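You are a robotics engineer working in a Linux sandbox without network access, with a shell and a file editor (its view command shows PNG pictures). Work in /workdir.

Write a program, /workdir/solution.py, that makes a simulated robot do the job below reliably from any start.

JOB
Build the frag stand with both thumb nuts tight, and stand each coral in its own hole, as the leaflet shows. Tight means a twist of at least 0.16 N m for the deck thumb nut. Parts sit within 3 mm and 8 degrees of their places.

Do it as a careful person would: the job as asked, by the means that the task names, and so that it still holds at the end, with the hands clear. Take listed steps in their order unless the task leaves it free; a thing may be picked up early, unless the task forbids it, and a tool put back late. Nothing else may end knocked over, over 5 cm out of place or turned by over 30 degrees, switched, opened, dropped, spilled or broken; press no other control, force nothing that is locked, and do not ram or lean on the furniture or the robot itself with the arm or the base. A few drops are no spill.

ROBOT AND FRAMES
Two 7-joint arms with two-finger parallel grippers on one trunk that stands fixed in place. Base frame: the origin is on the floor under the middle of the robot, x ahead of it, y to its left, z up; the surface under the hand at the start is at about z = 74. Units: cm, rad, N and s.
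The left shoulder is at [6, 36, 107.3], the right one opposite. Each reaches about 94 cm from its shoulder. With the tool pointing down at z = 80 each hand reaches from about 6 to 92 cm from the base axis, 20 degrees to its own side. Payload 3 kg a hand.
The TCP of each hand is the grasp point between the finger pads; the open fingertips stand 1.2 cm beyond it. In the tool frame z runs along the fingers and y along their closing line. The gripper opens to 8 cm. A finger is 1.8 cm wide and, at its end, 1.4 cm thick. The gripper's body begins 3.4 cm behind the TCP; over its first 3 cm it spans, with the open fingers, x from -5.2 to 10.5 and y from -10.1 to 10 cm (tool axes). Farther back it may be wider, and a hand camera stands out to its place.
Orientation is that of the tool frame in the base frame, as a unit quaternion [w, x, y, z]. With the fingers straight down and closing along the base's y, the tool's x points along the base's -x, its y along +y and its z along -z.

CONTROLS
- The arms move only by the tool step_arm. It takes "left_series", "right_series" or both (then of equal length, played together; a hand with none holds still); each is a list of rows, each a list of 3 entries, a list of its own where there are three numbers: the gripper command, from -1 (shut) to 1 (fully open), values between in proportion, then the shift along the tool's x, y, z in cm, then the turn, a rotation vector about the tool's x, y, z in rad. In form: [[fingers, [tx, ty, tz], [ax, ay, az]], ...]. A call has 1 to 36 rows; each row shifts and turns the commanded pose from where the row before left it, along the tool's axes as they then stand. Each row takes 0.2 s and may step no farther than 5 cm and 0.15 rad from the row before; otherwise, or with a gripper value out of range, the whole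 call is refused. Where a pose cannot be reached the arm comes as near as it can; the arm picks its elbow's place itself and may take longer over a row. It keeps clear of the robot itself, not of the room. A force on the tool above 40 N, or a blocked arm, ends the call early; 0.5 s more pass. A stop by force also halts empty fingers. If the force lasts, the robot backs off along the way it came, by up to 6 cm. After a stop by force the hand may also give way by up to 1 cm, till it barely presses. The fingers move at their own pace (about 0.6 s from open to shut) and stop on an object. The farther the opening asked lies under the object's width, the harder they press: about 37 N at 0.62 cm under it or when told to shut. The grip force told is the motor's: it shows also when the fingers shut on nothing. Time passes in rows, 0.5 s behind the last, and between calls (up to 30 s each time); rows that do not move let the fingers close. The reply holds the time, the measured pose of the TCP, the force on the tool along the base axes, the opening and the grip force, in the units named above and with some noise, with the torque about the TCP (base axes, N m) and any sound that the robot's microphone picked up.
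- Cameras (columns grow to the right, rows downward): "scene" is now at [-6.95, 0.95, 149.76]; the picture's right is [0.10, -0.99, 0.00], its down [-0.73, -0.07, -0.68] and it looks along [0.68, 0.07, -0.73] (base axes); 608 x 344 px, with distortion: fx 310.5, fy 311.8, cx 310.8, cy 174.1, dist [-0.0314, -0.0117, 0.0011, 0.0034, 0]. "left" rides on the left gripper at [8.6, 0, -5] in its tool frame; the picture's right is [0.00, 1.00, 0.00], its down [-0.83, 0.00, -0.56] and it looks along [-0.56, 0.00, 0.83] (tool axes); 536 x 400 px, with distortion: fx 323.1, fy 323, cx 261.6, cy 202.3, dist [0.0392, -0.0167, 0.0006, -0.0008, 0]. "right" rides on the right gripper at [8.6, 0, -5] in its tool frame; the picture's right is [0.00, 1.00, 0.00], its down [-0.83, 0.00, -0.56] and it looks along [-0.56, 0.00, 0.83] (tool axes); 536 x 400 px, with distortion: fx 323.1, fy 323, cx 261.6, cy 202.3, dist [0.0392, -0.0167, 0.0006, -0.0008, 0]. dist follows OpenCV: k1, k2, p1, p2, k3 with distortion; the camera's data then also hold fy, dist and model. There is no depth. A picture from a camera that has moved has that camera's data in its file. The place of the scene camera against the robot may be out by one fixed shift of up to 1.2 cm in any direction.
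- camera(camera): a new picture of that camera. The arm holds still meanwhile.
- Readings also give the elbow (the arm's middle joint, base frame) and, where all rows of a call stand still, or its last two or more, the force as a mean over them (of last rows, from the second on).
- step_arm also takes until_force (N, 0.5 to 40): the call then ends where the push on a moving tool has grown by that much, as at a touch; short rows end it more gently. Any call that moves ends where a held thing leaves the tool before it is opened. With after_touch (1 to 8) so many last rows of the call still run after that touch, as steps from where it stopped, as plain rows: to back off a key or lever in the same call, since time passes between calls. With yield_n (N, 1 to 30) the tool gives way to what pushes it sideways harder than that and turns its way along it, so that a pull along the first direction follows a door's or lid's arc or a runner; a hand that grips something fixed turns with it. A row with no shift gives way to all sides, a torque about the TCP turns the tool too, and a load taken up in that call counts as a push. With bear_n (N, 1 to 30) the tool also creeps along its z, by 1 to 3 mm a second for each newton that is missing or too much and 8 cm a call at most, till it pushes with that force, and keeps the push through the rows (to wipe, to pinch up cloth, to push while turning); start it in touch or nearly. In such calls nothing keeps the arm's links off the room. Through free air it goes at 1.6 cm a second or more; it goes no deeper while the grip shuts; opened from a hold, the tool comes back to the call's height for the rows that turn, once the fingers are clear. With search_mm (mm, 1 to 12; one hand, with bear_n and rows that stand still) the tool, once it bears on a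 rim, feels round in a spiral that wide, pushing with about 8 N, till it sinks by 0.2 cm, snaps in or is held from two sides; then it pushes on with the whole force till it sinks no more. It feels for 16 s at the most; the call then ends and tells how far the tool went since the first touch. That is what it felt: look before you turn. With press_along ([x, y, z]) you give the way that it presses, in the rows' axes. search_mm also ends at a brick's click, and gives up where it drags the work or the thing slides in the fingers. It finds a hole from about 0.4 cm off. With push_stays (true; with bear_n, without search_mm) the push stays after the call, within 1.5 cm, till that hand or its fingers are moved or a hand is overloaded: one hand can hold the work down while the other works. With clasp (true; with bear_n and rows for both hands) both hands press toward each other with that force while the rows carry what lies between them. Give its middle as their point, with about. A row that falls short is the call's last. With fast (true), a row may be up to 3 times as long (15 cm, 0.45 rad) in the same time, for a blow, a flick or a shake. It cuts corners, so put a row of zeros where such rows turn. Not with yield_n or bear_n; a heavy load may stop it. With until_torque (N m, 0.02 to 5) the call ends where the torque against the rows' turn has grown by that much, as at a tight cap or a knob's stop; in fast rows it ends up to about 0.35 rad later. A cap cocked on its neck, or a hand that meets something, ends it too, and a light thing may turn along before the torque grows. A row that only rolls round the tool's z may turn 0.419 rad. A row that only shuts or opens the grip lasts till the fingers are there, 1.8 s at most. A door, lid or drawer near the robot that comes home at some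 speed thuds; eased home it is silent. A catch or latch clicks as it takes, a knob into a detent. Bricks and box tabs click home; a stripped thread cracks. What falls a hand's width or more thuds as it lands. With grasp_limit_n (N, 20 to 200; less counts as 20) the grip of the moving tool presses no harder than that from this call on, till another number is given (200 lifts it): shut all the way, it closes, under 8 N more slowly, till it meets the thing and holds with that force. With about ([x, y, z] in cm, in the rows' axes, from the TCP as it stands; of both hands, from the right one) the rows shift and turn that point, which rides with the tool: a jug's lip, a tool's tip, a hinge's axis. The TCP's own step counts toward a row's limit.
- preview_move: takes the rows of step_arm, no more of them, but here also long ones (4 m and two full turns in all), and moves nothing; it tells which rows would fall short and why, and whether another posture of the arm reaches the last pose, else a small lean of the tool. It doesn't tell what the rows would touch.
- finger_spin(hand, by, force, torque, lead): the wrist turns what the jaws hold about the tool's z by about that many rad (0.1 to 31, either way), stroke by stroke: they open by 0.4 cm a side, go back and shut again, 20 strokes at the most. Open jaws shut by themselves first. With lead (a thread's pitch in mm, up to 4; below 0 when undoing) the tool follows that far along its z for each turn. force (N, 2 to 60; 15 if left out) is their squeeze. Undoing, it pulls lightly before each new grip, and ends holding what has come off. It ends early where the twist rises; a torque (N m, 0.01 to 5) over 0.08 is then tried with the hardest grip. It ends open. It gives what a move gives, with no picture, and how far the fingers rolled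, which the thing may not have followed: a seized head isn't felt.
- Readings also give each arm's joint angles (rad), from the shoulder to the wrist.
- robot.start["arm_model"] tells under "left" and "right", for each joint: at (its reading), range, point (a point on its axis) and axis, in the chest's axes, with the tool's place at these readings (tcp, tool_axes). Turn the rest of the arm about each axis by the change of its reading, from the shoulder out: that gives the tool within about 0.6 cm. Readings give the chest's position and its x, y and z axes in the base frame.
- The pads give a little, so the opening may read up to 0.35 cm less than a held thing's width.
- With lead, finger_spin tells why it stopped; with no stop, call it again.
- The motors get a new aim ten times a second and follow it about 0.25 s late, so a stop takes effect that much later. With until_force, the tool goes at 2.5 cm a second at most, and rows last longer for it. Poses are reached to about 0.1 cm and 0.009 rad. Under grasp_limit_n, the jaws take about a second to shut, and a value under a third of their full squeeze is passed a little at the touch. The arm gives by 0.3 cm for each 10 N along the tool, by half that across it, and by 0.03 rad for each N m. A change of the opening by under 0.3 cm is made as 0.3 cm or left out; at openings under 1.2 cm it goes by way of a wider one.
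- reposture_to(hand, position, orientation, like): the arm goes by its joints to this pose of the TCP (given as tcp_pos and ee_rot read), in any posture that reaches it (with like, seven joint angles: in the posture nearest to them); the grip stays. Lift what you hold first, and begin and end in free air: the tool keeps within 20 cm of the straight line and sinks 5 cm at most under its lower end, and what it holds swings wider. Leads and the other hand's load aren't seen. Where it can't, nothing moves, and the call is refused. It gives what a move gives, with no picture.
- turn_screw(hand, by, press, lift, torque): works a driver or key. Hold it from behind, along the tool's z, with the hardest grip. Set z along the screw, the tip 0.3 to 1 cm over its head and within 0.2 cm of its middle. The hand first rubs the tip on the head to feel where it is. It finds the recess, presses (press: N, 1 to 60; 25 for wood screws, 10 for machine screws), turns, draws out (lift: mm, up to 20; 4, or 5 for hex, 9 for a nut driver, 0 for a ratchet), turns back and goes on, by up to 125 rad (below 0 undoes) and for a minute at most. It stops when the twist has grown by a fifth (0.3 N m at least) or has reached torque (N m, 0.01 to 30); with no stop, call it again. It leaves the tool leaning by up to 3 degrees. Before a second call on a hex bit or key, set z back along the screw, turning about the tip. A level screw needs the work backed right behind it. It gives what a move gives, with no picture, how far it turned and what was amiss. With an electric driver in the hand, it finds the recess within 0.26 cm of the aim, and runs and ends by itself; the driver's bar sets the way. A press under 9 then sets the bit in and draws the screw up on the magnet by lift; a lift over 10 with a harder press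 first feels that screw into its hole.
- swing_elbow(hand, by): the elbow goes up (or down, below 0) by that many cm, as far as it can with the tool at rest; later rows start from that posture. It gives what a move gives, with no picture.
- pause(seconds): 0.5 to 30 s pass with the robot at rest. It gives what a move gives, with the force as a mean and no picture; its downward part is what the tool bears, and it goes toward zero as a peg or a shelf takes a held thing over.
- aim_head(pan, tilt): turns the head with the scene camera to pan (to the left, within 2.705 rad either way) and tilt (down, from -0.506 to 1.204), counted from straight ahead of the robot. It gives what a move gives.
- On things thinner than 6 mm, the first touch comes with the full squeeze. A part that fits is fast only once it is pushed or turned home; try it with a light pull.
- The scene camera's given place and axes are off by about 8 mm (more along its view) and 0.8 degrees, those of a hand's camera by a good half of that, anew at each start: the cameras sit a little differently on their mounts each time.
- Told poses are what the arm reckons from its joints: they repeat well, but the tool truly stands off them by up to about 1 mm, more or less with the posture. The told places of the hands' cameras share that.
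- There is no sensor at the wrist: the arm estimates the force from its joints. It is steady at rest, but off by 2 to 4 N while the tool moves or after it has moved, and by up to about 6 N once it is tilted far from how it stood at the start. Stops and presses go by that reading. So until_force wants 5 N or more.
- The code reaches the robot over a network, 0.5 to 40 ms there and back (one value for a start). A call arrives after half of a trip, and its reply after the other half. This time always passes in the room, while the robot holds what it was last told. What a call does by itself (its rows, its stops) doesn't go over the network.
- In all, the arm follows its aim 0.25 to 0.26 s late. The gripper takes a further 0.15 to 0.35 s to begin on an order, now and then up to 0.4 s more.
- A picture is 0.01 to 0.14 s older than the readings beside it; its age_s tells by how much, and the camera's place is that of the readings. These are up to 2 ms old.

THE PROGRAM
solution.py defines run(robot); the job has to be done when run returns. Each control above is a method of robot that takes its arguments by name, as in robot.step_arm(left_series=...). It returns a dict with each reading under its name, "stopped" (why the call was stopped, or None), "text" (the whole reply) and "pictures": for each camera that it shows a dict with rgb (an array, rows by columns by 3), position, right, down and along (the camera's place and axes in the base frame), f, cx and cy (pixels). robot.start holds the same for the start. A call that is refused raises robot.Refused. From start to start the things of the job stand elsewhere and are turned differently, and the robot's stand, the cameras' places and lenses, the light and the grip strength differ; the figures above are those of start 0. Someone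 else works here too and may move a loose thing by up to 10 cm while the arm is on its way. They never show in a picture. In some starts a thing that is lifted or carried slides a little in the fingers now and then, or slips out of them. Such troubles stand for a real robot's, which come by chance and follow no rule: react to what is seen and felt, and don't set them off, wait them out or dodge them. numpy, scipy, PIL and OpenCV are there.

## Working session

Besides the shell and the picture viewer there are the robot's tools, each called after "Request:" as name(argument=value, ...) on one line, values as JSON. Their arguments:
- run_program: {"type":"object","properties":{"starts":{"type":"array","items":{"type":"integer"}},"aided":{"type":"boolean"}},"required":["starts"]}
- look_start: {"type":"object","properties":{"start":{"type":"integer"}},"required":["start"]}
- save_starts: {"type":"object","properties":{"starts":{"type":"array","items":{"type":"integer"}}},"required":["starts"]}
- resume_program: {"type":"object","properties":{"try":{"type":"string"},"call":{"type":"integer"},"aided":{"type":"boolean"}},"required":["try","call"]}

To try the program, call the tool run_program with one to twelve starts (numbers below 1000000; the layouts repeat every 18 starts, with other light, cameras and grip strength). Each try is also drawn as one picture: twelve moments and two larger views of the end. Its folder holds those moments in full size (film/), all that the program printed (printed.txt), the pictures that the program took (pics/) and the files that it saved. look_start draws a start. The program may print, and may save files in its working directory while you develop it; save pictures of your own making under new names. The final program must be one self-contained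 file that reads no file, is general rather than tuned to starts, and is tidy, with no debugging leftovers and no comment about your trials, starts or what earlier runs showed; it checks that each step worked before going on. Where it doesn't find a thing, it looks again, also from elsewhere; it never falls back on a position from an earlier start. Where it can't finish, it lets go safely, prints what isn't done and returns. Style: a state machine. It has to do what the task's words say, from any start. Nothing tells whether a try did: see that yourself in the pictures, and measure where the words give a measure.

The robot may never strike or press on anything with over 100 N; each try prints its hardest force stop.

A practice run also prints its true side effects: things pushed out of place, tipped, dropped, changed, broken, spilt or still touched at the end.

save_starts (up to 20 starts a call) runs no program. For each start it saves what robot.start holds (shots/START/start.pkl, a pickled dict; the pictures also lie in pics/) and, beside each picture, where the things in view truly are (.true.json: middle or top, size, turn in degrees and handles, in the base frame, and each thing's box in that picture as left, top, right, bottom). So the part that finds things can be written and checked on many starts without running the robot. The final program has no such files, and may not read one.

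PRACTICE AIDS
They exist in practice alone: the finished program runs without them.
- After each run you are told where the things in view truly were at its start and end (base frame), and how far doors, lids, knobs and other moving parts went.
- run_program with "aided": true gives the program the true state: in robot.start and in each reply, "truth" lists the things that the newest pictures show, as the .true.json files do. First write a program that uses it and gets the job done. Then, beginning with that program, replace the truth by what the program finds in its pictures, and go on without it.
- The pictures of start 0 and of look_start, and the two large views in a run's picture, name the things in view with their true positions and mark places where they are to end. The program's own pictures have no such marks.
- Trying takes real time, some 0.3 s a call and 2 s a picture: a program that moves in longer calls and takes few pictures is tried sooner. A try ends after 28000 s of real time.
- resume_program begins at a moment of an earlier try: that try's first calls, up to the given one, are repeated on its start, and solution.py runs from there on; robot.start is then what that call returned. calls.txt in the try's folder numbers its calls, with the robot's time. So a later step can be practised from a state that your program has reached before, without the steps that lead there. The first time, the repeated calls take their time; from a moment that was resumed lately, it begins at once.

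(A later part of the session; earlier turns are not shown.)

```bash
cd /workdir && ls dev tmp | head -150 && wc -l dev/p*.py && cat dev/build.sh && cat dev/x_chaos.py
```

```text
dev:
build.sh
built.py
debug.py
load.py
p1_base.py
p2_view.py
p3_plates.py
p4_parts.py
p4z_spacers.py
p5_arm.py
p6_plan.py
p7_job.py
x_chaos.py
x_nut.py
x_palm.py
x_reach.py

tmp:
a.png
b.png
c.png
c0.log
c1.log
cam.py
cand0.pkl
cand1.pkl
cand2.pkl
cand3.pkl
col.py
dev_bak1
dev_bak2
dev_bak3
dev_bak4
e1.py
e2.py
e3.py
e4.py
e5.py
e6.py
e7.py
e8.py
e9.py
geo1.py
geo2.py
geo3.py
lg.sh
m0.png
m1.png
m2.png
map.py
mkcases.py
mont.py
mount0.npy
names.py
o1
o1.txt
o2
o2.txt
old
p4z_new.py
par.sh
pc.sh
plan_all.py
probe_run.py
probe_run2.py
probe_run3.py
rows.pkl
sc
scene48.pkl
scene49.pkl
scene50.pkl
scene51.pkl
scene53.pkl
scene54.pkl
scene55.pkl
scene56.pkl
scene57.pkl
scene58.pkl
scene59.pkl
scene60.pkl
scene61.pkl
scene62.pkl
scene63.pkl
scene64.pkl
scene65.pkl
show.py
spacer_new.py
st.py
sub.py
survey_run.py
t1.py
t10.py
t11.py
t12.py
t13.py
t14.py
t15.py
t16.py
t17.py
t18.py
t2.py
t3.py
t30.py
t31.py
t32.py
t33.py
t34.py
t35.py
t36.py
t37.py
t38.py
t4.py
t40.py
t41.py
t42.py
t43.py
t5.py
t50.py
t51.py
t52.py
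t53.py
t54.py
t55.py
t56.py
t57.py
t58.py
t59.py
t6.py
t60.py
t61.py
t62.py
t63.py
t64.py
t65.py
t7.py
t8.py
t9.py
tile.py
world48.pkl
world49.pkl
world50.pkl
world51.pkl
world53.pkl
world54.pkl
world55.pkl
world56.pkl
world57.pkl
world58.pkl
world59.pkl
   152 dev/p1_base.py
   267 dev/p2_view.py
   279 dev/p3_plates.py
   289 dev/p4_parts.py
   111 dev/p4z_spacers.py
   259 dev/p5_arm.py
   576 dev/p6_plan.py
   539 dev/p7_job.py
  2472 total
#!/bin/bash
# build.sh [debug]
cd /workdir; cat dev/p[0-9]*.py > solution.py
if [ "$1" = debug ]; then cat dev/debug.py >> solution.py; python3 - >> solution.py <<'E'
import pickle
s=pickle.load(open('/workdir/shots/0/start.pkl','rb')); print('_MODEL =',repr({k:s[k] for k in('arm_model','chest position','chest axes')}))
E
[ -n "$2" ] && cat $2 >> solution.py
fi
python3 -c "import ast;ast.parse(open('/workdir/solution.py').read())"; wc -l solution.py

# ---- chaos: drop things on purpose
import random as _random
_C = dict(count=None, n=collections.Counter(), rng=None)
_getattr0 = _Proxy.__getattr__
def _getattr(s, name):
    f = _getattr0(s, name)
    if _C['rng'] is None: _C['rng'] = _random.Random(int(np.asarray(s._r.start['pictures']['left']['rgb']).sum()) if s._r.start.get('pictures') else 1)
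    if name != 'step_arm': return f
    def call(**kw):
        j = _D['job']
        if _C['count'] is None or not (j and j.held and _D['state'] in ('lift', 'carry')): return f(**kw)
        key = j.errand.arm.hand + '_series'
        if key not in kw: return f(**kw)
        rows = kw[key]
        if _D['state'] == 'carry' and _C['count'] >= len(rows): _C['count'] = _C['rng'].randrange(len(rows))
        if _C['count'] >= len(rows):
            _C['count'] -= len(rows); return f(**kw)
        k, _C['count'] = _C['count'], None
        o = min(1.0, (j.errand.arm.width + 1.0) / 4 - 1)
        _L('## CHAOS drop', j.errand.part, _D['state'], k, len(rows))
        f(**{key: rows[:k] + [[o, r[1], r[2]] for r in rows[k:k + 2]]})
        rep = f(**{key: [[-1.0, [0, 0, 0], [0, 0, 0]]]})
        if rep[j.errand.arm.hand + '_width'] < j.errand.arm.width - 0.4: rep['stopped'] = 'chaos: the held thing left the tool'
        else: rep['stopped'] = 'chaos: caught again'
        return rep
    return call
_Proxy.__getattr__ = _getattr
_lift1 = Job.lift
def lift(s):
    kind = s.errand.part.kind; kind = 'coral' if kind in CORALS else kind
    p, most = CHAOS.get(kind, (0, 0)); _C['count'] = None
    if s.errand.seat and s.errand.seat.final and _C['n'][kind] < most and _C['rng'].random() < p:
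        _C['n'][kind] += 1; _C['count'] = _C['rng'].randint(5, 18)
    return _lift1(s)
Job.lift = lift
_choose1 = Job.choose
def choose(s):
    if len(s.world.done) >= CHAOS_END: return None
    return _choose1(s)
Job.choose = choose
```

```bash
cd /workdir && cat dev/p7_job.py
```

```text
# ---------------------------------------------------------------- finding everything

def both_sides(*poses):
    return [(pose_at(x, y, z, yaw, pitch), pose_at(x, -y, z, -yaw, pitch)) for x, y, z, yaw, pitch in poses]


# Each tour is a list of poses for the left and the right hand; later tours look from elsewhere.
TOURS = (
    both_sides((44, 40, 108, 0, -0.3), (42, 17, 103, -0.4, -0.2), (56, 22, 102, -1.2, -0.1),
               (73, 22, 104, -1.0, -0.2), (70, 46, 112, 0.25, -0.25), (56, 30, 103, 1.1, -0.1))
    + [(pose_at(66, 4, 106, 0, -0.35), pose_at(52, -48, 108, -0.5, -0.3)),
       (pose_at(52, 48, 108, 0.5, -0.3), pose_at(50, -2, 106, 0, -0.35))],
    both_sides((36, 46, 100, 0, -0.2), (36, 20, 98, -0.7, -0.3), (50, 20, 98, -1.5, 0.0), (66, 21, 104, -1.5, -0.3),
               (76, 34, 106, -0.5, -0.5), (64, 48, 100, 1.3, -0.2), (48, 48, 100, 1.5, -0.2)),
    both_sides((40, 30, 118, 0, -0.5), (50, 24, 116, -0.5, -0.7), (66, 36, 116, 0, -0.7), (56, 50, 116, 0.9, -0.6)))
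PARKED = dict(zip(HANDS, both_sides((38, 50, 108, 0, 0))[0]))


def is_home(views, part, world):
    """Whether the pictures show a coral or a spacer standing in its place."""
    body = world.home(part).body(part)
    views = nearest_views(views, body.middle, 5)
    if part.kind == "spacer":
        return fit_outline(views, body, body_outline, 0.05 * freedoms_of(body), 300)[1] > 0.16
    world.single_out(views, part)
    seen, score = refine(views, body, world.scenery)
    return score > 0.55 and np.linalg.norm(seen.foot - body.foot) < 0.45


def find_world(views, scenery, done, ghosts):
    """The world as the pictures show it; `ghosts` are bodies that a close look did not bear out."""
    world = World(scenery, {}, {part for part in done if part.kind not in CORALS})
    if scenery.mounted:
        world.done |= set(PARTS[:PARTS.index(DECK) + 1])
    due = CORALS if scenery.mounted else ("spacer",)
    expected = replace(world, done=world.done | done)
    world.done |= {part for part in world.waiting() if part.kind in due and is_home(views, part, expected)}
    for colour in (*HUES, "black"):
        parts = [part for part in world.waiting() if part.colour == colour]
        others = [body for body in world.bodies() + ghosts if colour in (body.colour, "black")]
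        if not parts:
            continue
        found = (find_bodies(views, colour, [part.kind for part in parts], scenery, others) if colour in HUES
                 else find_spacers(views, len(parts), scenery, others))
        for kind in {part.kind for part in parts}:
            bodies = [body for body in found if body.kind == kind]
            orders = itertools.permutations(part for part in parts if part.kind == kind)
            world.loose.update(min((list(zip(order, bodies)) for order in orders), key=lambda pairs: sum(
                body.gap(scenery.base.at(part.u, part.v)) for part, body in pairs)))
    for part, body in list(world.loose.items()):
        if part.kind in due and body.tilt == 0 and np.linalg.norm(body.foot - world.home(part).body(part).foot) < 0.45:
            world.done.add(part)
            del world.loose[part]
    return world


# ---------------------------------------------------------------- the job

MOST_TROUBLES, MOST_PLANS = 30, 80
TIGHT, PITCH = 0.25, 0.1
FREE_TURN, STROKE = 5.3 * math.tau, 5.2


class Job:
    """The state machine: each state is a method that does one step and returns the next state."""

    def __init__(self, robot):
        self.robot = robot
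        self.arms = [Arm(robot, hand) for hand in HANDS]
        self.world = self.errand = None
        self.surveyed = self.in_doubt = self.held = False
        self.shunned, self.settled, self.ghosts = collections.defaultdict(list), set(), []
        self.turned, self.plans, self.sightings = collections.Counter(), 0, 0

    def run(self):
        state, troubles = self.survey, 0
        while state and troubles < MOST_TROUBLES + 3:
            try:
                state = state()
            except (Trouble, self.robot.Refused, ValueError, IndexError, cv2.error) as trouble:
                print(f"{state.__name__}: {trouble}")
                troubles += 1
                state = self.recover if troubles < MOST_TROUBLES else self.finish
        missing = ", ".join(map(str, self.world.waiting() if self.world else PARTS))
        print(f"Not done: {missing}." if missing else "The stand is built and every coral stands in its hole.")

    # ------------------------------------------------------------ moving and looking

    def other(self, arm):
        return self.arms[1 - self.arms.index(arm)]

    def load(self, arm):
        """The boxes, in the tool frame, of what a hand holds."""
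        return self.errand.grip.boxes(self.errand.part) if self.held and self.errand.arm is arm else []

    def travel(self, arm, goal, opening=None):
        """Go by a free way to a pose; an arm that has got twisted is set right first."""
        opening, load, other = arm.opening if opening is None else opening, self.load(arm), self.other(arm)
        room = self.world.room(extra=[hand_points(other.pose, other.width, self.load(other))])
        width = arm.width if load else max(opening, arm.width)
        way = room.way(arm, goal, width, load)
        arm.parked = False
        if not load and abs(arm.joints[2]) > 1.0 or not arm.can_follow(way):
            arm.move(*room.way(arm, PARKED[arm.hand], width, load))
            arm.untwist()
            way = room.way(arm, goal, width, load)
            if not arm.can_follow(way):
                raise Trouble(f"the {arm.hand} arm cannot follow its way")
        arm.move(*way, opening=opening)

    def park(self, arm):
        if not arm.parked:
            self.travel(arm, PARKED[arm.hand])
            arm.parked = True

    def tour(self, poses):
        """Pictures from both hands along a tour."""
        for arm in self.arms if self.world else ():
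            self.park(arm)
            arm.untwist()
        for arm in self.arms:
            arm.opening, arm.parked = 8.0, False
        views = []
        for pair in poses:
            move_together(self.arms, [[pose] for pose in pair])
            views += [self.look(arm) if self.world else arm.look([]) for arm in self.arms]
        return views

    def rack_views(self):
        """Close pictures of the racks, which sharpen the cameras' calibration."""
        views, room = [], self.world.room()
        for rack, yaw in itertools.product(self.world.scenery.racks, (-0.9, 0.9)):
            arm, pose = self.arms[int(rack.y < 0)], pose_at(rack.x, rack.y, 87.0, yaw).moved(-1.5 * heading(yaw))
            if room.reaches(arm, [pose])[0] and room.clearance([pose], 8.0)[0] > 2:
                self.park(self.other(arm))
                self.travel(arm, pose)
                views.append(self.look(arm))
        return views

    def look(self, arm):
        """A picture from a hand, with the small parts and the hand's load masked."""
        things = [body.skin() for body in self.world.bodies()]
        for box in self.load(arm):
            part, grip = self.errand.part, self.errand.grip
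            things.append(arm.pose.carry(box_corners(*box)) if part is DECK else grip.body(part, arm.pose).skin())
        view = arm.look(self.world.scenery.solids() + things)
        view.mask(things)
        return view

    def follow(self, plate, view, pivot):
        """Bring the place of the stand, a rack or the loose deck up to date, if a picture shows enough of it."""
        scenery = self.world.scenery
        outlines = {scenery.base: stand_outline if scenery.mounted else base_outline, scenery.deck: deck_outline}
        outline = outlines.get(plate, rack_outline)
        if len(outline(view, plate)) < 12:
            return
        seen, share = track_plate(view, plate, outline, pivot)
        if share < 0.28:
            raise Trouble("a plate is not where it was")
        plate.follow(seen)
        if scenery.mounted:
            scenery.deck.follow(mounted_deck(scenery.base))

    def sight_part(self):
        """Look at the errand's part once more and aim the grip at it; tells whether the plan still holds."""
        errand, world, part = self.errand, self.world, self.errand.part
        errand.views.append(self.look(errand.arm))
        closing = errand.pick.pose.axes @ errand.grip.line
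        if part is DECK:
            self.follow(world.scenery.deck, errand.views[-1], errand.pick.pose.place)
            body, closing = world.body(DECK), world.scenery.deck.crosswise(closing)
        else:
            world.single_out(errand.views, part)
            body, score = find_again(errand.views, errand.body, world.scenery)
            if score < 0.55:
                self.ghosts += [errand.body] if score < 0.3 else []
                raise Trouble(f"the {part} is not where it was")
            world.loose[part] = body
        shift = np.linalg.norm(body.spine() - errand.body.spine(), axis=1).max()
        errand.body, errand.pick.pose = body, errand.grip.pose(body, closing)
        return shift < 0.7 and errand.arm.can_follow([errand.pick.pose])

    def sight_load(self, views):
        """See how the part sits in the hand by now."""
        errand, pose = self.errand, self.errand.arm.pose
        body, share = sight_held(views, errand.grip.body(errand.part, pose), pose.place, pose.axes)
        if share < 0.2:
            raise Trouble(f"the {errand.part} cannot be made out in the hand")
        errand.grip = errand.grip.as_seen(body, pose)

    def holds_well(self):
        return abs(self.errand.arm.width - self.errand.grip.width) < 0.35

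    def check_hold(self):
        if not self.holds_well():
            raise Trouble(f"the {self.errand.arm.hand} hand does not hold the {self.errand.part} as it should")

    def height(self):
        """How far the held part is above its seat."""
        return self.errand.arm.pose.carry(self.errand.grip.foot)[2] - self.errand.seat.level

    # ------------------------------------------------------------ states: finding and taking

    def survey(self):
        """Look over the whole table; look again from elsewhere as long as something is missing."""
        views, known, self.surveyed, self.in_doubt = [], self.world, False, False
        for poses in TOURS:
            views += self.tour(poses)
            scenery = find_scenery(views, known and known.scenery)
            if scenery and not self.world:
                self.world = World(scenery, {}, set())
                views += self.rack_views()
                scenery = find_scenery(views)
            if scenery:
                for view in views:
                    view.balance(scenery.solids(), view.gain)
                self.world = find_world(views, scenery, known.done if known else set(), self.ghosts)
                self.surveyed = True
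                if all(map(self.world.knows, PARTS)):
                    break
                self.ghosts = []
        if not self.surveyed:
            print("survey: the base or the deck cannot be found")
            return self.finish
        self.settled = {part for part in self.settled if part in known.loose and part in self.world.loose
                        and np.linalg.norm(known.loose[part].middle - self.world.loose[part].middle) < 0.7}
        return self.choose

    def choose(self):
        """Plan the next errand; when none is left, look everything over once more."""
        self.errand, waiting = None, self.world.waiting()
        if self.in_doubt:
            return self.survey
        self.plans += 1
        if waiting and self.world.knows(waiting[0]) and self.plans < MOST_PLANS:
            self.errand = self.world.next_errand(self.arms, self.shunned, self.settled)
        if self.errand:
            self.surveyed = False
            return self.nudge if self.errand.push else self.approach
        if waiting and self.surveyed:
            print(f"choose: the {waiting[0]} cannot be found or got at")
        return self.finish if self.surveyed else self.survey

    def nudge(self):
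        """Push a part that no grip gets at into the open."""
        errand, arm, self.errand = self.errand, self.errand.arm, None
        self.plans += 4
        self.park(self.other(arm))
        self.travel(arm, errand.pick.pose.raised(HOVER), errand.pick.opening)
        if arm.feel(errand.pick.pose, 8.0, 0.6):
            arm.feel(errand.push, 8.0, 0.25)
        arm.rise(HOVER)
        return self.survey

    def approach(self):
        """Go over the part and look at it closely; at one that lies or is hidden, from its sides as well."""
        errand, arm = self.errand, self.errand.arm
        self.sightings += 1
        if self.sightings > 3:
            raise Trouble(f"the {errand.part} looks different each time")
        self.park(self.other(arm))
        for pose in self.world.vantages(errand):
            self.travel(arm, pose, errand.pick.opening)
            errand.views.append(self.look(arm))
        self.travel(arm, errand.pick.pose.raised(HOVER), errand.pick.opening)
        return self.take if self.sight_part() else self.choose

    def take(self):
        """Come down round the part and shut the fingers."""
        errand, arm, world = self.errand, self.errand.arm, self.world
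        if not arm.feel(errand.pick.pose.raised(2.2), 10.0, 1.0):
            raise Trouble(f"the {arm.hand} hand met something over the {errand.part}")
        if not self.sight_part():
            arm.move(arm.aim.raised(HOVER - 2.2))
            return self.choose
        arm.move(errand.pick.pose.raised(1.5))
        arm.trim(errand.pick.pose.raised(1.5))
        arm.feel(arm.aim.raised(-1.5), 8.0, 0.4)
        if np.linalg.norm(arm.pose.place - errand.pick.pose.place) > 0.3:
            raise Trouble(f"the {arm.hand} hand met something beside the {errand.part}")
        arm.trim(errand.pick.pose, 0.09)
        errand.grip, self.sightings = errand.grip.as_taken(errand.body, arm.pose), 0
        arm.grip(0.0)
        self.check_hold()
        world.loose.pop(errand.part, None)
        home = world.home(errand.part)
        if errand.part.kind == "nut" and errand.body.tilt == 0 and errand.body.gap(home.body(errand.part).foot) < 0.6:
            errand.seat = home
            return self.run_down
        return self.lift

    def lift(self):
        """Draw the part out from under any edge, and up."""
        errand, arm = self.errand, self.errand.arm
        way_out, self.held = self.world.way_out(errand.body), True
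        if errand.part is DECK:
            self.world.scenery.deck = None
        if way_out.any():
            arm.feel(arm.aim.moved(way_out + UP * 0.2), 10.0, 0.4)
        arm.rise(HOVER)
        self.check_hold()
        return self.carry if errand.seat else self.pass_on if errand.meeting else self.shed

    def pass_on(self):
        """Present the part to the other hand, which takes it by its upper end."""
        errand, giver = self.errand, self.errand.arm
        taker, part = self.other(giver), errand.part
        first, second, grip = errand.meeting
        self.travel(giver, first)
        self.check_hold()
        self.travel(taker, second.backed(2 * HOVER), grip.width + SLACK)
        taker.move(second.backed(HOVER), step=2.5)
        self.sight_load([self.look(giver), self.look(taker)])
        body = errand.grip.body(part, giver.pose)
        pose = grip.pose(body, second.axes[:, 1])
        if taker.feel(pose.backed(1.5), 8.0, 1.0):
            taker.trim(pose.backed(1.5))
            taker.feel(pose, 8.0, 0.4)
            taker.trim(pose, 0.09)
            grip = grip.as_taken(body, taker.pose)
            taker.grip(0.0)
        if abs(taker.width - grip.width) > 0.35:
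            taker.grip(grip.width + SLACK)
            taker.move(second.backed(2 * HOVER), step=2.0)
            raise Trouble(f"the {taker.hand} hand did not get the {part}")
        self.errand = Errand(part, body, taker, grip, None, None, 0.0)
        giver.grip(errand.grip.width + 1.0)
        giver.move(giver.aim.backed(HOVER), step=2.0)
        self.park(giver)
        return self.stow

    # ------------------------------------------------------------ states: setting down

    def stow(self):
        """Choose a spare place for the held part."""
        errand, world = self.errand, self.world
        seats = itertools.chain(world.good_seats(self.arms, errand.part), world.spare_seats(errand.part)[:30])
        errand.seat = next((seat for seat in seats if world.puts(errand.arm, errand.part, errand.grip, seat)), None)
        return self.carry if errand.seat and self.holds_well() else self.shed

    def carry(self):
        """Take the part over its seat."""
        errand, arm = self.errand, self.errand.arm
        puts = self.world.puts(arm, errand.part, errand.grip, errand.seat)
        if not puts:
            raise Trouble(f"there is no room to set down the {errand.part}")
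        errand.put = min(puts, key=lambda put: put.cost + 0.08 * abs(arm.chain.roll_of(put.pose) - arm.roll))
        errand.tries = 0
        self.travel(arm, errand.put.pose.raised(errand.seat.depth + 5.0))
        self.check_hold()
        return self.line_up

    def line_up(self):
        """Look at the seat and the held part, and bring the part just over the seat."""
        errand, arm, seat, part = self.errand, self.errand.arm, self.errand.seat, self.errand.part
        screwed = part.kind == "nut" and seat.final
        for height in (0.6,) if errand.tries else (2.2, 0.6):
            view, closing = self.look(arm), errand.put.pose.axes[:, 1]
            self.sight_load([view])
            if seat.plate and seat.plate is not self.world.scenery.rest:
                self.follow(seat.plate, view, seat.body(part).foot)
            if screwed and abs(errand.grip.lean) > 5:
                raise Trouble("the nut has turned in the fingers")
            grip = replace(errand.grip, axis=-UP) if screwed else errand.grip
            errand.put.pose = grip.pose(seat.body(part), seat.plate.crosswise(closing) if part is DECK else closing)
            goal = errand.put.pose.raised(seat.depth + height)
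            if not arm.feel(goal, 10.0, 0.8):
                raise Trouble(f"the way down with the {part} was cut short: {arm.stopped}")
            self.check_hold()
        arm.trim(goal, 0.06)
        errand.tries += 1
        return self.start_nut if screwed else self.set_down

    def set_down(self):
        """Lower the part until it bears; on a rim, feel round for the way in."""
        arm, depth = self.errand.arm, self.errand.seat.depth
        arm.lower(depth + 1.3, lambda: self.height() < 0.6 or depth - 0.4 < self.height() < depth + 0.2)
        self.check_hold()
        if self.height() > max(0.6, depth - 0.4):
            arm.bear(6, search_mm=4)
            self.check_hold()
        if 0.6 < self.height() < depth - 0.4:
            arm.bear(8, yield_n=3)
            self.check_hold()
        return self.let_go if self.height() < 0.6 else self.back_off

    def back_off(self):
        """The part has not gone in: lift it and try again."""
        errand, arm = self.errand, self.errand.arm
        arm.feel(arm.aim.raised(errand.seat.depth - self.height() + 2.2), 12.0, 0.5)
        self.check_hold()
        if errand.tries >= 3:
            raise Trouble(f"the {errand.part} does not go into its place")
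        return self.line_up

    def let_go(self):
        """Open the fingers, rise, and see that the part stands where it should."""
        errand, arm, world = self.errand, self.errand.arm, self.world
        part, seat = errand.part, errand.seat
        if self.held:
            arm.grip(errand.put.opening)
            self.held = False
        if seat.final:
            world.done.add(part)
        elif part is not DECK:
            world.loose[part] = seat.body(part)
        if part is DECK:
            world.scenery.deck = mounted_deck(seat.plate) if seat.final else replace(seat.plate, top=DECK_REST_TOP)
        self.settled.add(part)
        arm.rise(HOVER)
        if seat.final:
            view = self.look(arm)
            self.follow(seat.plate, view, seat.body(part).foot)
            if part.kind in CORALS and not is_home([view], part, world):
                world.done.remove(part)
                raise Trouble(f"the {part} does not seem to stand in its hole")
        self.shunned.clear()
        return self.choose

    # ------------------------------------------------------------ states: the nuts

    def start_nut(self):
        """Touch the stud with the nut, at and round the aim, until it sinks onto the thread."""
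        arm, start, touches = self.errand.arm, self.errand.arm.aim, []
        offsets = [np.zeros(3), *(0.2 * ring(5)), *(0.38 * ring(7))]
        while offsets and len(touches) < 16:
            offset = offsets.pop(0)
            if touches:
                arm.move(arm.aim.raised(start.place[2] - arm.aim.place[2]), start.moved(offset), step=0.5)
                arm.trim(start.moved(offset))
            arm.lower(1.7, lambda: self.height() < 0.6)
            self.check_hold()
            touches.append((self.height(), *offset))
            if self.height() < max(0.12, max(touches)[0] - 0.2):
                self.held, self.turned[self.errand.part] = False, 0.0
                return self.run_down
            if min(touches)[0] < self.height() - 0.2 and min(touches)[1:] != tuple(offset):
                offsets.insert(0, np.array(min(touches)[1:]))
        return self.back_off

    def run_down(self):
        """Turn the nut in long strokes for as long as it is sure to run free."""
        arm, nut = self.errand.arm, self.errand.part
        sweep = [Pose(arm.pose.place, turn(UP * angle) @ arm.pose.axes) for angle in np.arange(0, math.tau, 0.2)]
        stroke = STROKE if self.world.room(site=arm.pose.place - UP * 2).clearance(sweep, 3.2).min() > 0.4 else 1.2
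        stops = 0
        while self.turned[nut] < FREE_TURN - 0.5 and stops < 2:
            roll = arm.roll
            arm.grip(0.0)
            self.check_hold()
            angle = max(0.05, min(stroke, arm.chain.roll_left(roll) - 0.25, FREE_TURN - self.turned[nut]))
            free = arm.screw(angle, PITCH / math.tau)
            self.turned[nut] += angle if free else abs(arm.roll - roll)
            stops = 0 if free else stops + 1
            arm.grip(3.2)
            back = stroke if self.turned[nut] < FREE_TURN - 0.5 else stroke / 2
            arm.screw(-min(back, STROKE + 0.25 - arm.chain.roll_left(arm.roll)), 0.0)
        return self.tighten

    def tighten(self):
        """Spin the nut on until the twist rises, and test that it bears that twist."""
        arm, nut, proofs = self.errand.arm, self.errand.part, 0
        for _ in range(8):
            arm.move(arm.aim.raised(max(0.0, NUT_TIGHT + 1.6 - arm.pose.place[2])))
            reply = self.robot.finger_spin(hand=arm.hand, by=8.0, force=22.0, lead=10 * PITCH, torque=TIGHT)
            arm.settle(reply, exact=False)
            arm.opening = arm.width
            self.turned[nut] += abs(reply["fingers rolled"])
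            if self.turned[nut] > FREE_TURN - math.tau:
                proofs += ("twist" in arm.stopped) + self.bears_twist()
            if proofs >= 2:
                return self.let_go
        raise Trouble("a nut does not come tight")

    def bears_twist(self):
        """Turn the nut on by a few degrees with the hardest grip; tells whether it stood firm."""
        arm, idle, twists = self.errand.arm, [], []
        arm.screw(-max(0.2, 1.3 - arm.chain.roll_left(arm.roll)), 0.0)
        for _ in range(5):
            arm.screw(0.03, 0.0)
            idle.append(arm.twist)
        arm.grip(0.0)
        self.check_hold()
        while len(twists) < 4 or len(twists) < 8 and np.mean(twists[-3:]) < 0.2:
            arm.screw(0.03, 0.0)
            twists.append(arm.twist - np.mean(idle[1:]))
        arm.grip(3.6)
        return bool(np.mean(twists[-3:]) >= 0.2)

    # ------------------------------------------------------------ states: when something went wrong

    def recover(self):
        """Get the hand clear, and see what it still holds."""
        errand, reply = self.errand, self.robot.pause(seconds=1.0)
        self.sightings, self.in_doubt = 0, True
        for arm in self.arms:
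            arm.settle(reply)
        if not errand:
            return self.survey
        arm = errand.arm
        self.shunned[errand.part].append((arm.hand, errand.grip.lean))
        self.held = self.held and arm.width > 0.5
        if not self.held and arm.opening < 0.5:
            arm.grip(max(arm.width + 0.9, 3.0))
        arm.feel(arm.aim.raised(np.clip(90 - arm.pose.place[2], 0.0, HOVER)), 12.0, 0.5)
        if not self.held:
            self.errand = None
            return self.survey
        self.park(self.other(arm))
        return self.stow if self.holds_well() and errand.seat and errand.seat.final else self.shed

    def shed(self):
        """Lay the held part down on an open place of the table, however it sits in the hand."""
        errand, arm = self.errand, self.errand.arm
        errand.seat = None
        pose = self.world.open_pose(arm, errand.part, errand.grip)
        if pose:
            self.travel(arm, pose)
        self.lay_down()
        return self.survey

    def lay_down(self):
        arm = self.errand.arm
        arm.lower(arm.pose.place[2] - TABLE, lambda: False)
        arm.grip(min(8.0, max(arm.width + 1.0, 3.6)))
        self.held, self.errand = False, None
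        arm.rise(HOVER)

    def finish(self):
        """Lay down anything held, and take the hands clear."""
        if self.held:
            self.lay_down()
        for arm in self.arms if self.world else ():
            self.park(arm)
        return None


def run(robot):
    Job(robot).run()
```

```bash
cd /workdir && cat dev/p6_plan.py | head -330
```

```text
# ---------------------------------------------------------------- room to move

# Palm, its upper half, the plug on its back, the camera with its bracket, and the wrist.
HAND_BOXES = [((-2.05, -10.2, -6.7), (2.05, 10.2, -3.4)), ((-3.2, -10.4, -11.5), (3.2, 10.4, -6.7)),
              ((-5.2, -1.9, -9.0), (-2.0, 1.9, -4.4)), ((7.0, -1.5, -6.6), (10.5, 1.5, -4.8)),
              ((2.0, -2.4, -10.0), (11.2, 2.4, -6.6)), ((-4.6, -4.6, -22.0), (4.6, 4.6, -11.5))]
ARM_RADIUS, CAMERA = 7.5, np.array([8.6, 0.0, -5.0])


def edge_points(corners, pitch):
    """Points along the closed line through some corners."""
    return np.concatenate([np.linspace(a, b, int(np.linalg.norm(b - a) / pitch) + 2)
                           for a, b in zip(corners, np.roll(corners, -1, axis=0))])


def hand_points(pose, opening, load=()):
    """Points along the edges of a hand and of the boxes of its load."""
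    loops = ((0, 1, 3, 2), (4, 5, 7, 6), (0, 4), (1, 5), (2, 6), (3, 7))
    return pose.carry(np.concatenate([edge_points(box_corners(*box)[list(loop)], 0.9)
                                      for box in finger_boxes(opening) + HAND_BOXES + list(load) for loop in loops]))


class Room:
    """What a hand has to keep clear of; the plate that holds `site` may be come close to."""

    def __init__(self, scenery, bodies, site, extra):
        self.scenery, self.slabs = scenery, []
        points = [body.skin() for body in bodies] + list(extra)
        points += [scenery.base.points([(u, v, z) for z in np.arange(STUD_TOP, BASE_TOP, -0.7)]) + spoke
                   for u, v in STUDS for spoke in ring(4) * STUD_RADIUS
                   if site is None or np.linalg.norm((scenery.base.at(u, v) - site)[:2]) > 1.0]
        for plate, half, under in scenery.slabs():
            holds = site is not None and abs(site[2] - plate.top) < 1.8 and (abs(plate.local(site)[:2]) < half).all()
            top = plate.top - 1.2 * holds
            self.slabs.append((plate, [((-half[0], -half[1], min(under, top)), (*half, top))]))
            points.append(edge_points(plate.box(half, under, top)[[1, 3, 7, 5]], 0.6))
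        if scenery.leaflet:
            points.append(edge_points(scenery.solids()[-1][[0, 1, 4, 3]], 1.0))
        self.points = np.concatenate(points).astype(np.float32)
        self.tree = spatial.cKDTree(self.points)

    def distance(self, points):
        """Distance of points from the table, the plates and the leaflet."""
        gaps = np.minimum((points[..., 2] - TABLE - 0.15) * 3, self.scenery.leaflet_gaps(points) - 0.3)
        for plate, box in self.slabs:
            gaps = np.minimum(gaps, box_gaps(plate.local(points), box))
        return gaps

    def clearance(self, poses, opening, load=()):
        """For each pose the least gap between the room and the hand with the boxes of its load."""
        places = np.array([pose.place for pose in poses], np.float32)
        axes = np.array([pose.axes for pose in poses], np.float32)
        boxes = finger_boxes(opening) + HAND_BOXES + list(load)
        corners = np.concatenate([box_corners(*box) for box in boxes])
        gaps = self.distance(corners @ axes.transpose(0, 2, 1) + places[:, None]).min(axis=1)
        reach = 22.0 if load else 16.0
        near = self.points[((self.points > places.min(axis=0) - reach) & (self.points < places.max(axis=0) + reach)).all(axis=1)]
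        return np.minimum(gaps, box_gaps((near - places[:, None]) @ axes, boxes).min(axis=1, initial=9.0))

    def screening(self, pose, body):
        """The share of a body that the room hides from a hand's camera."""
        points, eye = body.heart + 0.8 * ring(6), pose.carry(CAMERA)
        rays = points[:, None] + unit(eye - points)[:, None] * np.c_[np.arange(1.5, 12.0, 0.4)]
        return np.mean((self.tree.query(rays)[0] < 0.5).any(axis=1) | self.scenery.hides(points, eye))

    def reaches(self, arm, poses):
        """Which poses an arm reaches with its links clear of the room."""
        reached, wrists, elbows = arm.chain.solve(poses)
        flanges = np.array([pose.carry(np.array([0.0, 0.0, -20.7])) for pose in poses])
        links = np.stack([flanges, wrists, (2 * wrists + elbows) / 3, (wrists + 2 * elbows) / 3], axis=1)
        gaps = np.minimum.reduce([self.distance(links), links[..., 2] - TABLE - 1, self.tree.query(links)[0]])
        return reached & (gaps.min(axis=1) > ARM_RADIUS)

    def way(self, arm, goal, opening, load=()):
        """Waypoints of a free move to a goal: straight if that is clear, else higher and nearer the robot."""
        start = arm.aim
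        margin = min(1.8, self.clearance([start, goal], opening, load).min() - 0.2)
        straight = arm.chain.legs([start, goal], arm.roll, 1.5, 0.1)[0]
        if margin > 0.5 and self.clearance(straight, opening, load).min() > margin and self.reaches(arm, straight).all():
            return [goal]
        options = []
        for rise, limit in sorted(itertools.product((0, 3, 6, 10, 15, 22, 30), (99, 66, 54, 44)), key=lambda c: c[0] - c[1] / 4):
            z = min(start.place[2], goal.place[2]) + rise
            high = [pose.raised(max(0.0, z - pose.place[2])) for pose in (start, goal)]
            near = [pose.moved([min(0.0, limit - pose.place[0]), 0.0, 0.0]) for pose in high]
            level = [high[0], *near, high[1]]
            poses = sum(arm.chain.legs(level, arm.roll, 1.5, 0.1), high[:1])
            gap = self.clearance(poses, opening, load).min()
            if gap > 0.6:
                options.append((max(0.0, 1.8 - gap) + 3 * (1 - self.reaches(arm, poses).mean()), level))
                if options[-1][0] == 0:
                    break
        if not options:
            raise Trouble(f"the {arm.hand} arm finds no free way")
        stops = [start, *min(options, key=lambda option: option[0])[1], goal]
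        return [b for a, b in zip(stops, stops[1:]) if np.linalg.norm(b.place - a.place) + abs(b.axes - a.axes).sum() > 0.05] or [goal]


# ---------------------------------------------------------------- grips

def frame(axis, line):
    """Axes that begin with a given one and go on as nearly along a line as they can."""
    second = unit(line - axis * (line @ axis))
    return np.c_[axis, second, np.cross(axis, second)]


@dataclass(eq=False)
class Grip:
    """How a part sits in a hand: its foot and its axis in the tool frame."""
    foot: np.ndarray
    axis: np.ndarray
    width: float
    cost: float = 0.0
    deep: bool = False

    @property
    def lean(self):
        """The axis's lean from -z towards x, in whole degrees."""
        return round(math.degrees(math.atan2(self.axis[0], -self.axis[2])))

    @property
    def line(self):
        """The tool's axis that is square to the part: the closing line, or x if the fingers are on the part's ends."""
        return np.eye(3)[int(abs(self.axis[1]) < 0.7)]

    def body(self, part, pose):
        return Body(part.kind, part.colour, pose.carry(self.foot), pose.axes @ self.axis)

    def pose(self, body, line):
        """The tool's pose for this grip on a body, with the grip's line about along a given one."""
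        axes = frame(body.axis, line) @ frame(self.axis, self.line).T
        return Pose(body.foot - axes @ self.foot, axes)

    def as_seen(self, body, pose):
        return replace(self, foot=pose.local(body.foot), axis=body.axis @ pose.axes)

    def as_taken(self, body, pose):
        """This grip as it comes out when the fingers shut on a body and centre it."""
        seen = self.as_seen(body, pose)
        return replace(self, foot=seen.foot * (1 - self.line), axis=unit(seen.axis * (1 - self.line)))

    def boxes(self, part):
        """The held part's extent in the tool frame."""
        if part.kind == "deck":
            return [(self.foot - [*DECK_HALF, THICK], self.foot + [*DECK_HALF, 0.0])]
        skin = Body(part.kind, part.colour, self.foot, self.axis).skin()
        return [(skin.min(axis=0), skin.max(axis=0))]


def grip_at(height, x, z, degrees, width, cost, deep=False):
    """The grip that has the point at a height on the part's axis at (x, z) in the tool frame."""
    axis = np.array([math.sin(math.radians(degrees)), 0.0, -math.cos(math.radians(degrees))])
    return Grip(np.array([x, 0.0, z]) - axis * height, axis, width, cost, deep)


def setting_grips(kind):
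    """Grips from above that leave a part's lower end free; corals are taken by the disc of the plug."""
    if kind == "deck":
        return [grip_at(0.4, x, z, 0, 5.0, abs(x) / 4 + z - 0.3) for z in (0.3, 1.0) for x in (0, 2.3, -2.3, 4.6, -4.6)]
    grips = []
    for degrees in (0, 10, -10, 20, -20, 32, -32, 44, -44, 53):
        sin, cos, cost = abs(math.sin(math.radians(degrees))), math.cos(math.radians(degrees)), abs(degrees) / 30
        if kind == "spacer":
            grips.append(grip_at(3.0, 0.0, 0.1, degrees, 2.15, cost))
        elif kind == "nut":
            grips.append(grip_at(1.1, 0.0, 0.6 + 0.5 * sin, degrees, 2.4, cost))
        else:
            deep = abs(degrees) > 25
            z = 1.2 - ((0.7 if deep else 0.25) - 0.6 * sin) / cos
            z = max(z, 0.9 if deep else 1.09) if kind == "branch" else z
            grips.append(grip_at(2.0, -0.3 * np.sign(degrees), z, degrees, 2.85, cost + deep, deep))
    return grips


def offering_grips(kind):
    """Grips on the lower end of a part that lies, which leave room for a setting grip."""
    grips = []
    for degrees, z in itertools.product((90, -90, 110, -110, 130, -130, 155, -155, 180), (0.3, 0.75)):
        spread = 0.9 * (abs(math.sin(math.radians(degrees))) + abs(math.cos(math.radians(degrees))))
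        cost = abs(abs(degrees) - 110) / 100 + z
        if kind == "nut":
            grips.append(grip_at(1.1, 0.0, z + 0.1, degrees, 2.4, cost))
        else:
            limit, width = (1.8, 2.15) if kind == "spacer" else (1.4, 1.08)
            grips.append(grip_at(limit - spread + (z - 0.3) * abs(math.cos(math.radians(degrees))), 0.0, z, degrees, width, cost))
    return sorted(grips, key=lambda grip: grip.cost)


def shifting_grips(kind):
    """Grips on the thick or on the ends of a part that lies, good only to lay it down elsewhere."""
    height, width, shifts = {"spacer": (2.0, 2.15, (0.0, 1.3, -1.3)), "nut": (1.1, 2.4, (0.0, 0.6, -0.6))}.get(kind, (2.0, 2.85, (0.0, 0.5, -0.5)))
    grips = [grip_at(height + shift, 0.0, z, sign * degrees, width, 0.4 * bool(shift) + z / 2 + abs(degrees - 90) / 100)
             for z in (0.3, 0.8) for shift in shifts for degrees in (90, 70, 110, 50, 130) for sign in (1, -1)
             if z + shift * math.cos(math.radians(degrees)) < 0.95]
    ends = [np.array([0.0, sign, 0.0]) for sign in (1, -1) if kind not in CORALS]
    return grips + [Grip(UP * z - axis * HEIGHTS[kind] / 2, axis, HEIGHTS[kind], 0.5 + z / 2) for axis in ends for z in (0.4, 0.9)]


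@dataclass
class Stance:
    """A pose for a grip, the opening that there is room for, and how much speaks against them."""
    pose: Pose
    opening: float
    cost: float


HOVER, SLACK = 7.0, 1.6


def stances(arm, grip, body, room, slacks, closings=None, way_out=np.zeros(3)):
    """All ways in which an arm can come down to a grip on a body, and go up again."""
    if closings is None:
        closings = ring(36)[:, :2] @ frame(body.axis, UP if abs(body.axis[2]) < 0.95 else heading(0.0)).T[1:]
    poses = [pose for pose in (grip.pose(body, closing) for closing in closings) if pose.axes[2, 2] < -0.45]
    if poses:
        reached = room.reaches(arm, poses + [pose.raised(HOVER) for pose in poses]).reshape(2, -1).all(axis=0)
        poses = list(itertools.compress(poses, reached))
    shifts = [UP * z for z in (0.0, 1.0, 2.5, 5.0)] + [way_out * t + UP * 0.2 for t in (0.5, 1.0) if way_out.any()]
    found = {}
    for squeeze, slack in enumerate(slacks):
        tight = [k for k in range(len(poses)) if k not in found or found[k].cost > 0.4 * squeeze + 0.3]
        if not tight:
            break
        gaps = room.clearance([poses[k].moved(shift) for k in tight for shift in shifts], grip.width + slack)
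        for k, gap in zip(tight, gaps.reshape(len(tight), -1).min(axis=1)):
            cost = 0.4 * squeeze + 3 * max(0.0, 1.0 - gap) ** 2 + 0.6 * (1 + poses[k].axes[2, 2])
            if gap > 0.03 and (k not in found or cost < found[k].cost):
                found[k] = Stance(poses[k], grip.width + slack, cost)
    return list(found.values())


def meeting(giver, taker, part, offered, room):
    """Where one hand presents a part and how the other takes it: both poses and the taker's grip."""
    held = hand_points(Pose(np.zeros(3), np.eye(3)), offered.width + 1.0)
    body = Body(part.kind, part.colour, offered.foot, offered.axis)
    level = np.cross(offered.axis, [0.0, 1.0, 0.0])
    for grip in setting_grips(part.kind)[:5]:
        options = []
        for closing in (np.eye(3)[1], -np.eye(3)[1], level, -level):
            taken = grip.pose(body, closing)
            local = taken.local(held)
            fingers = finger_boxes(grip.width) + finger_boxes(grip.width + SLACK)
            if box_gaps(local, fingers).min() < 0.1 or box_gaps(local, HAND_BOXES).min() < 0.8:
                continue
            half = math.acos(np.clip(taken.axes[2, 2], -1, 1)) / 2
            for x, y, z, swing, share, yaw in itertools.product(
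                    (50, 42), (0, 12, -12), (92, 98), (0.0, 0.4, -0.4), (1.0, 0.7, 1.3), (-math.pi / 2, math.pi / 2)):
                axes = turn(UP * swing) @ turn([-giver.chain.side * half * share, 0.0, 0.0]) @ pointing_down(yaw)
                first = Pose(np.array([x, y, z], float), axes)
                second = Pose(first.carry(taken.place), axes @ taken.axes)
                if (first.axes[1, 2] - second.axes[1, 2]) * taker.chain.side > 1.6 * math.sin(half):
                    cost = abs(share - 1) + abs(swing) + abs(y) / 30 + z / 15 - x / 30 - 0.3 * second.axes[2, 0]
                    options.append((cost, first, second))
        options = sorted(options, key=lambda option: option[0])[:240]
        if options:
            _, firsts, seconds = zip(*options)
            backs = [pose.moved(-HOVER * pose.axes[:, 2]) for pose in seconds]
            good = room.reaches(giver, firsts) & room.reaches(taker, seconds) & room.reaches(taker, backs)
            for k in np.flatnonzero(good):
                if room.clearance([firsts[k], seconds[k]], 8.0).min() > 2.5:
                    return firsts[k], seconds[k], grip
    return None


# ---------------------------------------------------------------- what goes where

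@dataclass(frozen=True)
class Part:
    """A part of the kit, its place on the base, and its foot's height there and on first touch."""
    kind: str
    colour: str
    u: float
    v: float
    level: float
    entry: float

    def __str__(self):
        return f"{self.colour} {self.kind}" + " coral" * (self.kind in CORALS)


NUT_START, NUT_TIGHT = 82.35, DECK_TOP
PARTS = (
    *(Part("spacer", "black", u, v, BASE_TOP, STUD_TOP) for u, v in STUDS),
    Part("deck", "white", 0.0, STUDS[0][1], DECK_TOP - THICK, STUD_TOP),
    *(Part("nut", "blue", u, v, NUT_TIGHT, STUD_TOP) for u, v in STUDS),
    *(Part("branch", colour, u, STUDS[0][1], DECK_TOP - STEM, DECK_TOP)
      for colour, (u, _) in zip(("purple", "green", "pink", "blue", "yellow"), DECK_HOLES)),
    *(Part(kind, colour, u, v, BASE_TOP - STEM, BASE_TOP)
      for kind, colour, (u, v) in zip(("dome", "polyp") * 3, ("red", "green", "teal", "orange", "yellow", "purple"), BASE_HOLES)))
DECK = PARTS[2]
AWKWARD, LYING = 5.0, 0.9
NUDGING, PUSH = 0.6, 6.0


@dataclass(eq=False)
class Seat:
    """Where a part is to be set down: on a plate, or with no plate on the table at (u, v)."""
    plate: Plate
    u: float
    v: float
    level: float
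    entry: float
    final: bool = False

    @property
    def depth(self):
        return self.entry - self.level

    def body(self, part):
        foot = self.plate.at(self.u, self.v, self.level) if self.plate else np.array([self.u, self.v, self.level])
        return Body(part.kind, part.colour, foot, UP)


@dataclass
class Errand:
    """A plan for moving one part: to a seat, to a meeting with the other hand, by a push, or else into the open."""
    part: Part
    body: Body
    arm: Arm
    grip: Grip
    pick: Stance
    seat: Seat
    cost: float
    meeting: tuple = None
    push: Pose = None
    put: Stance = None
    views: list = field(default_factory=list)
    tries: int = 0
```

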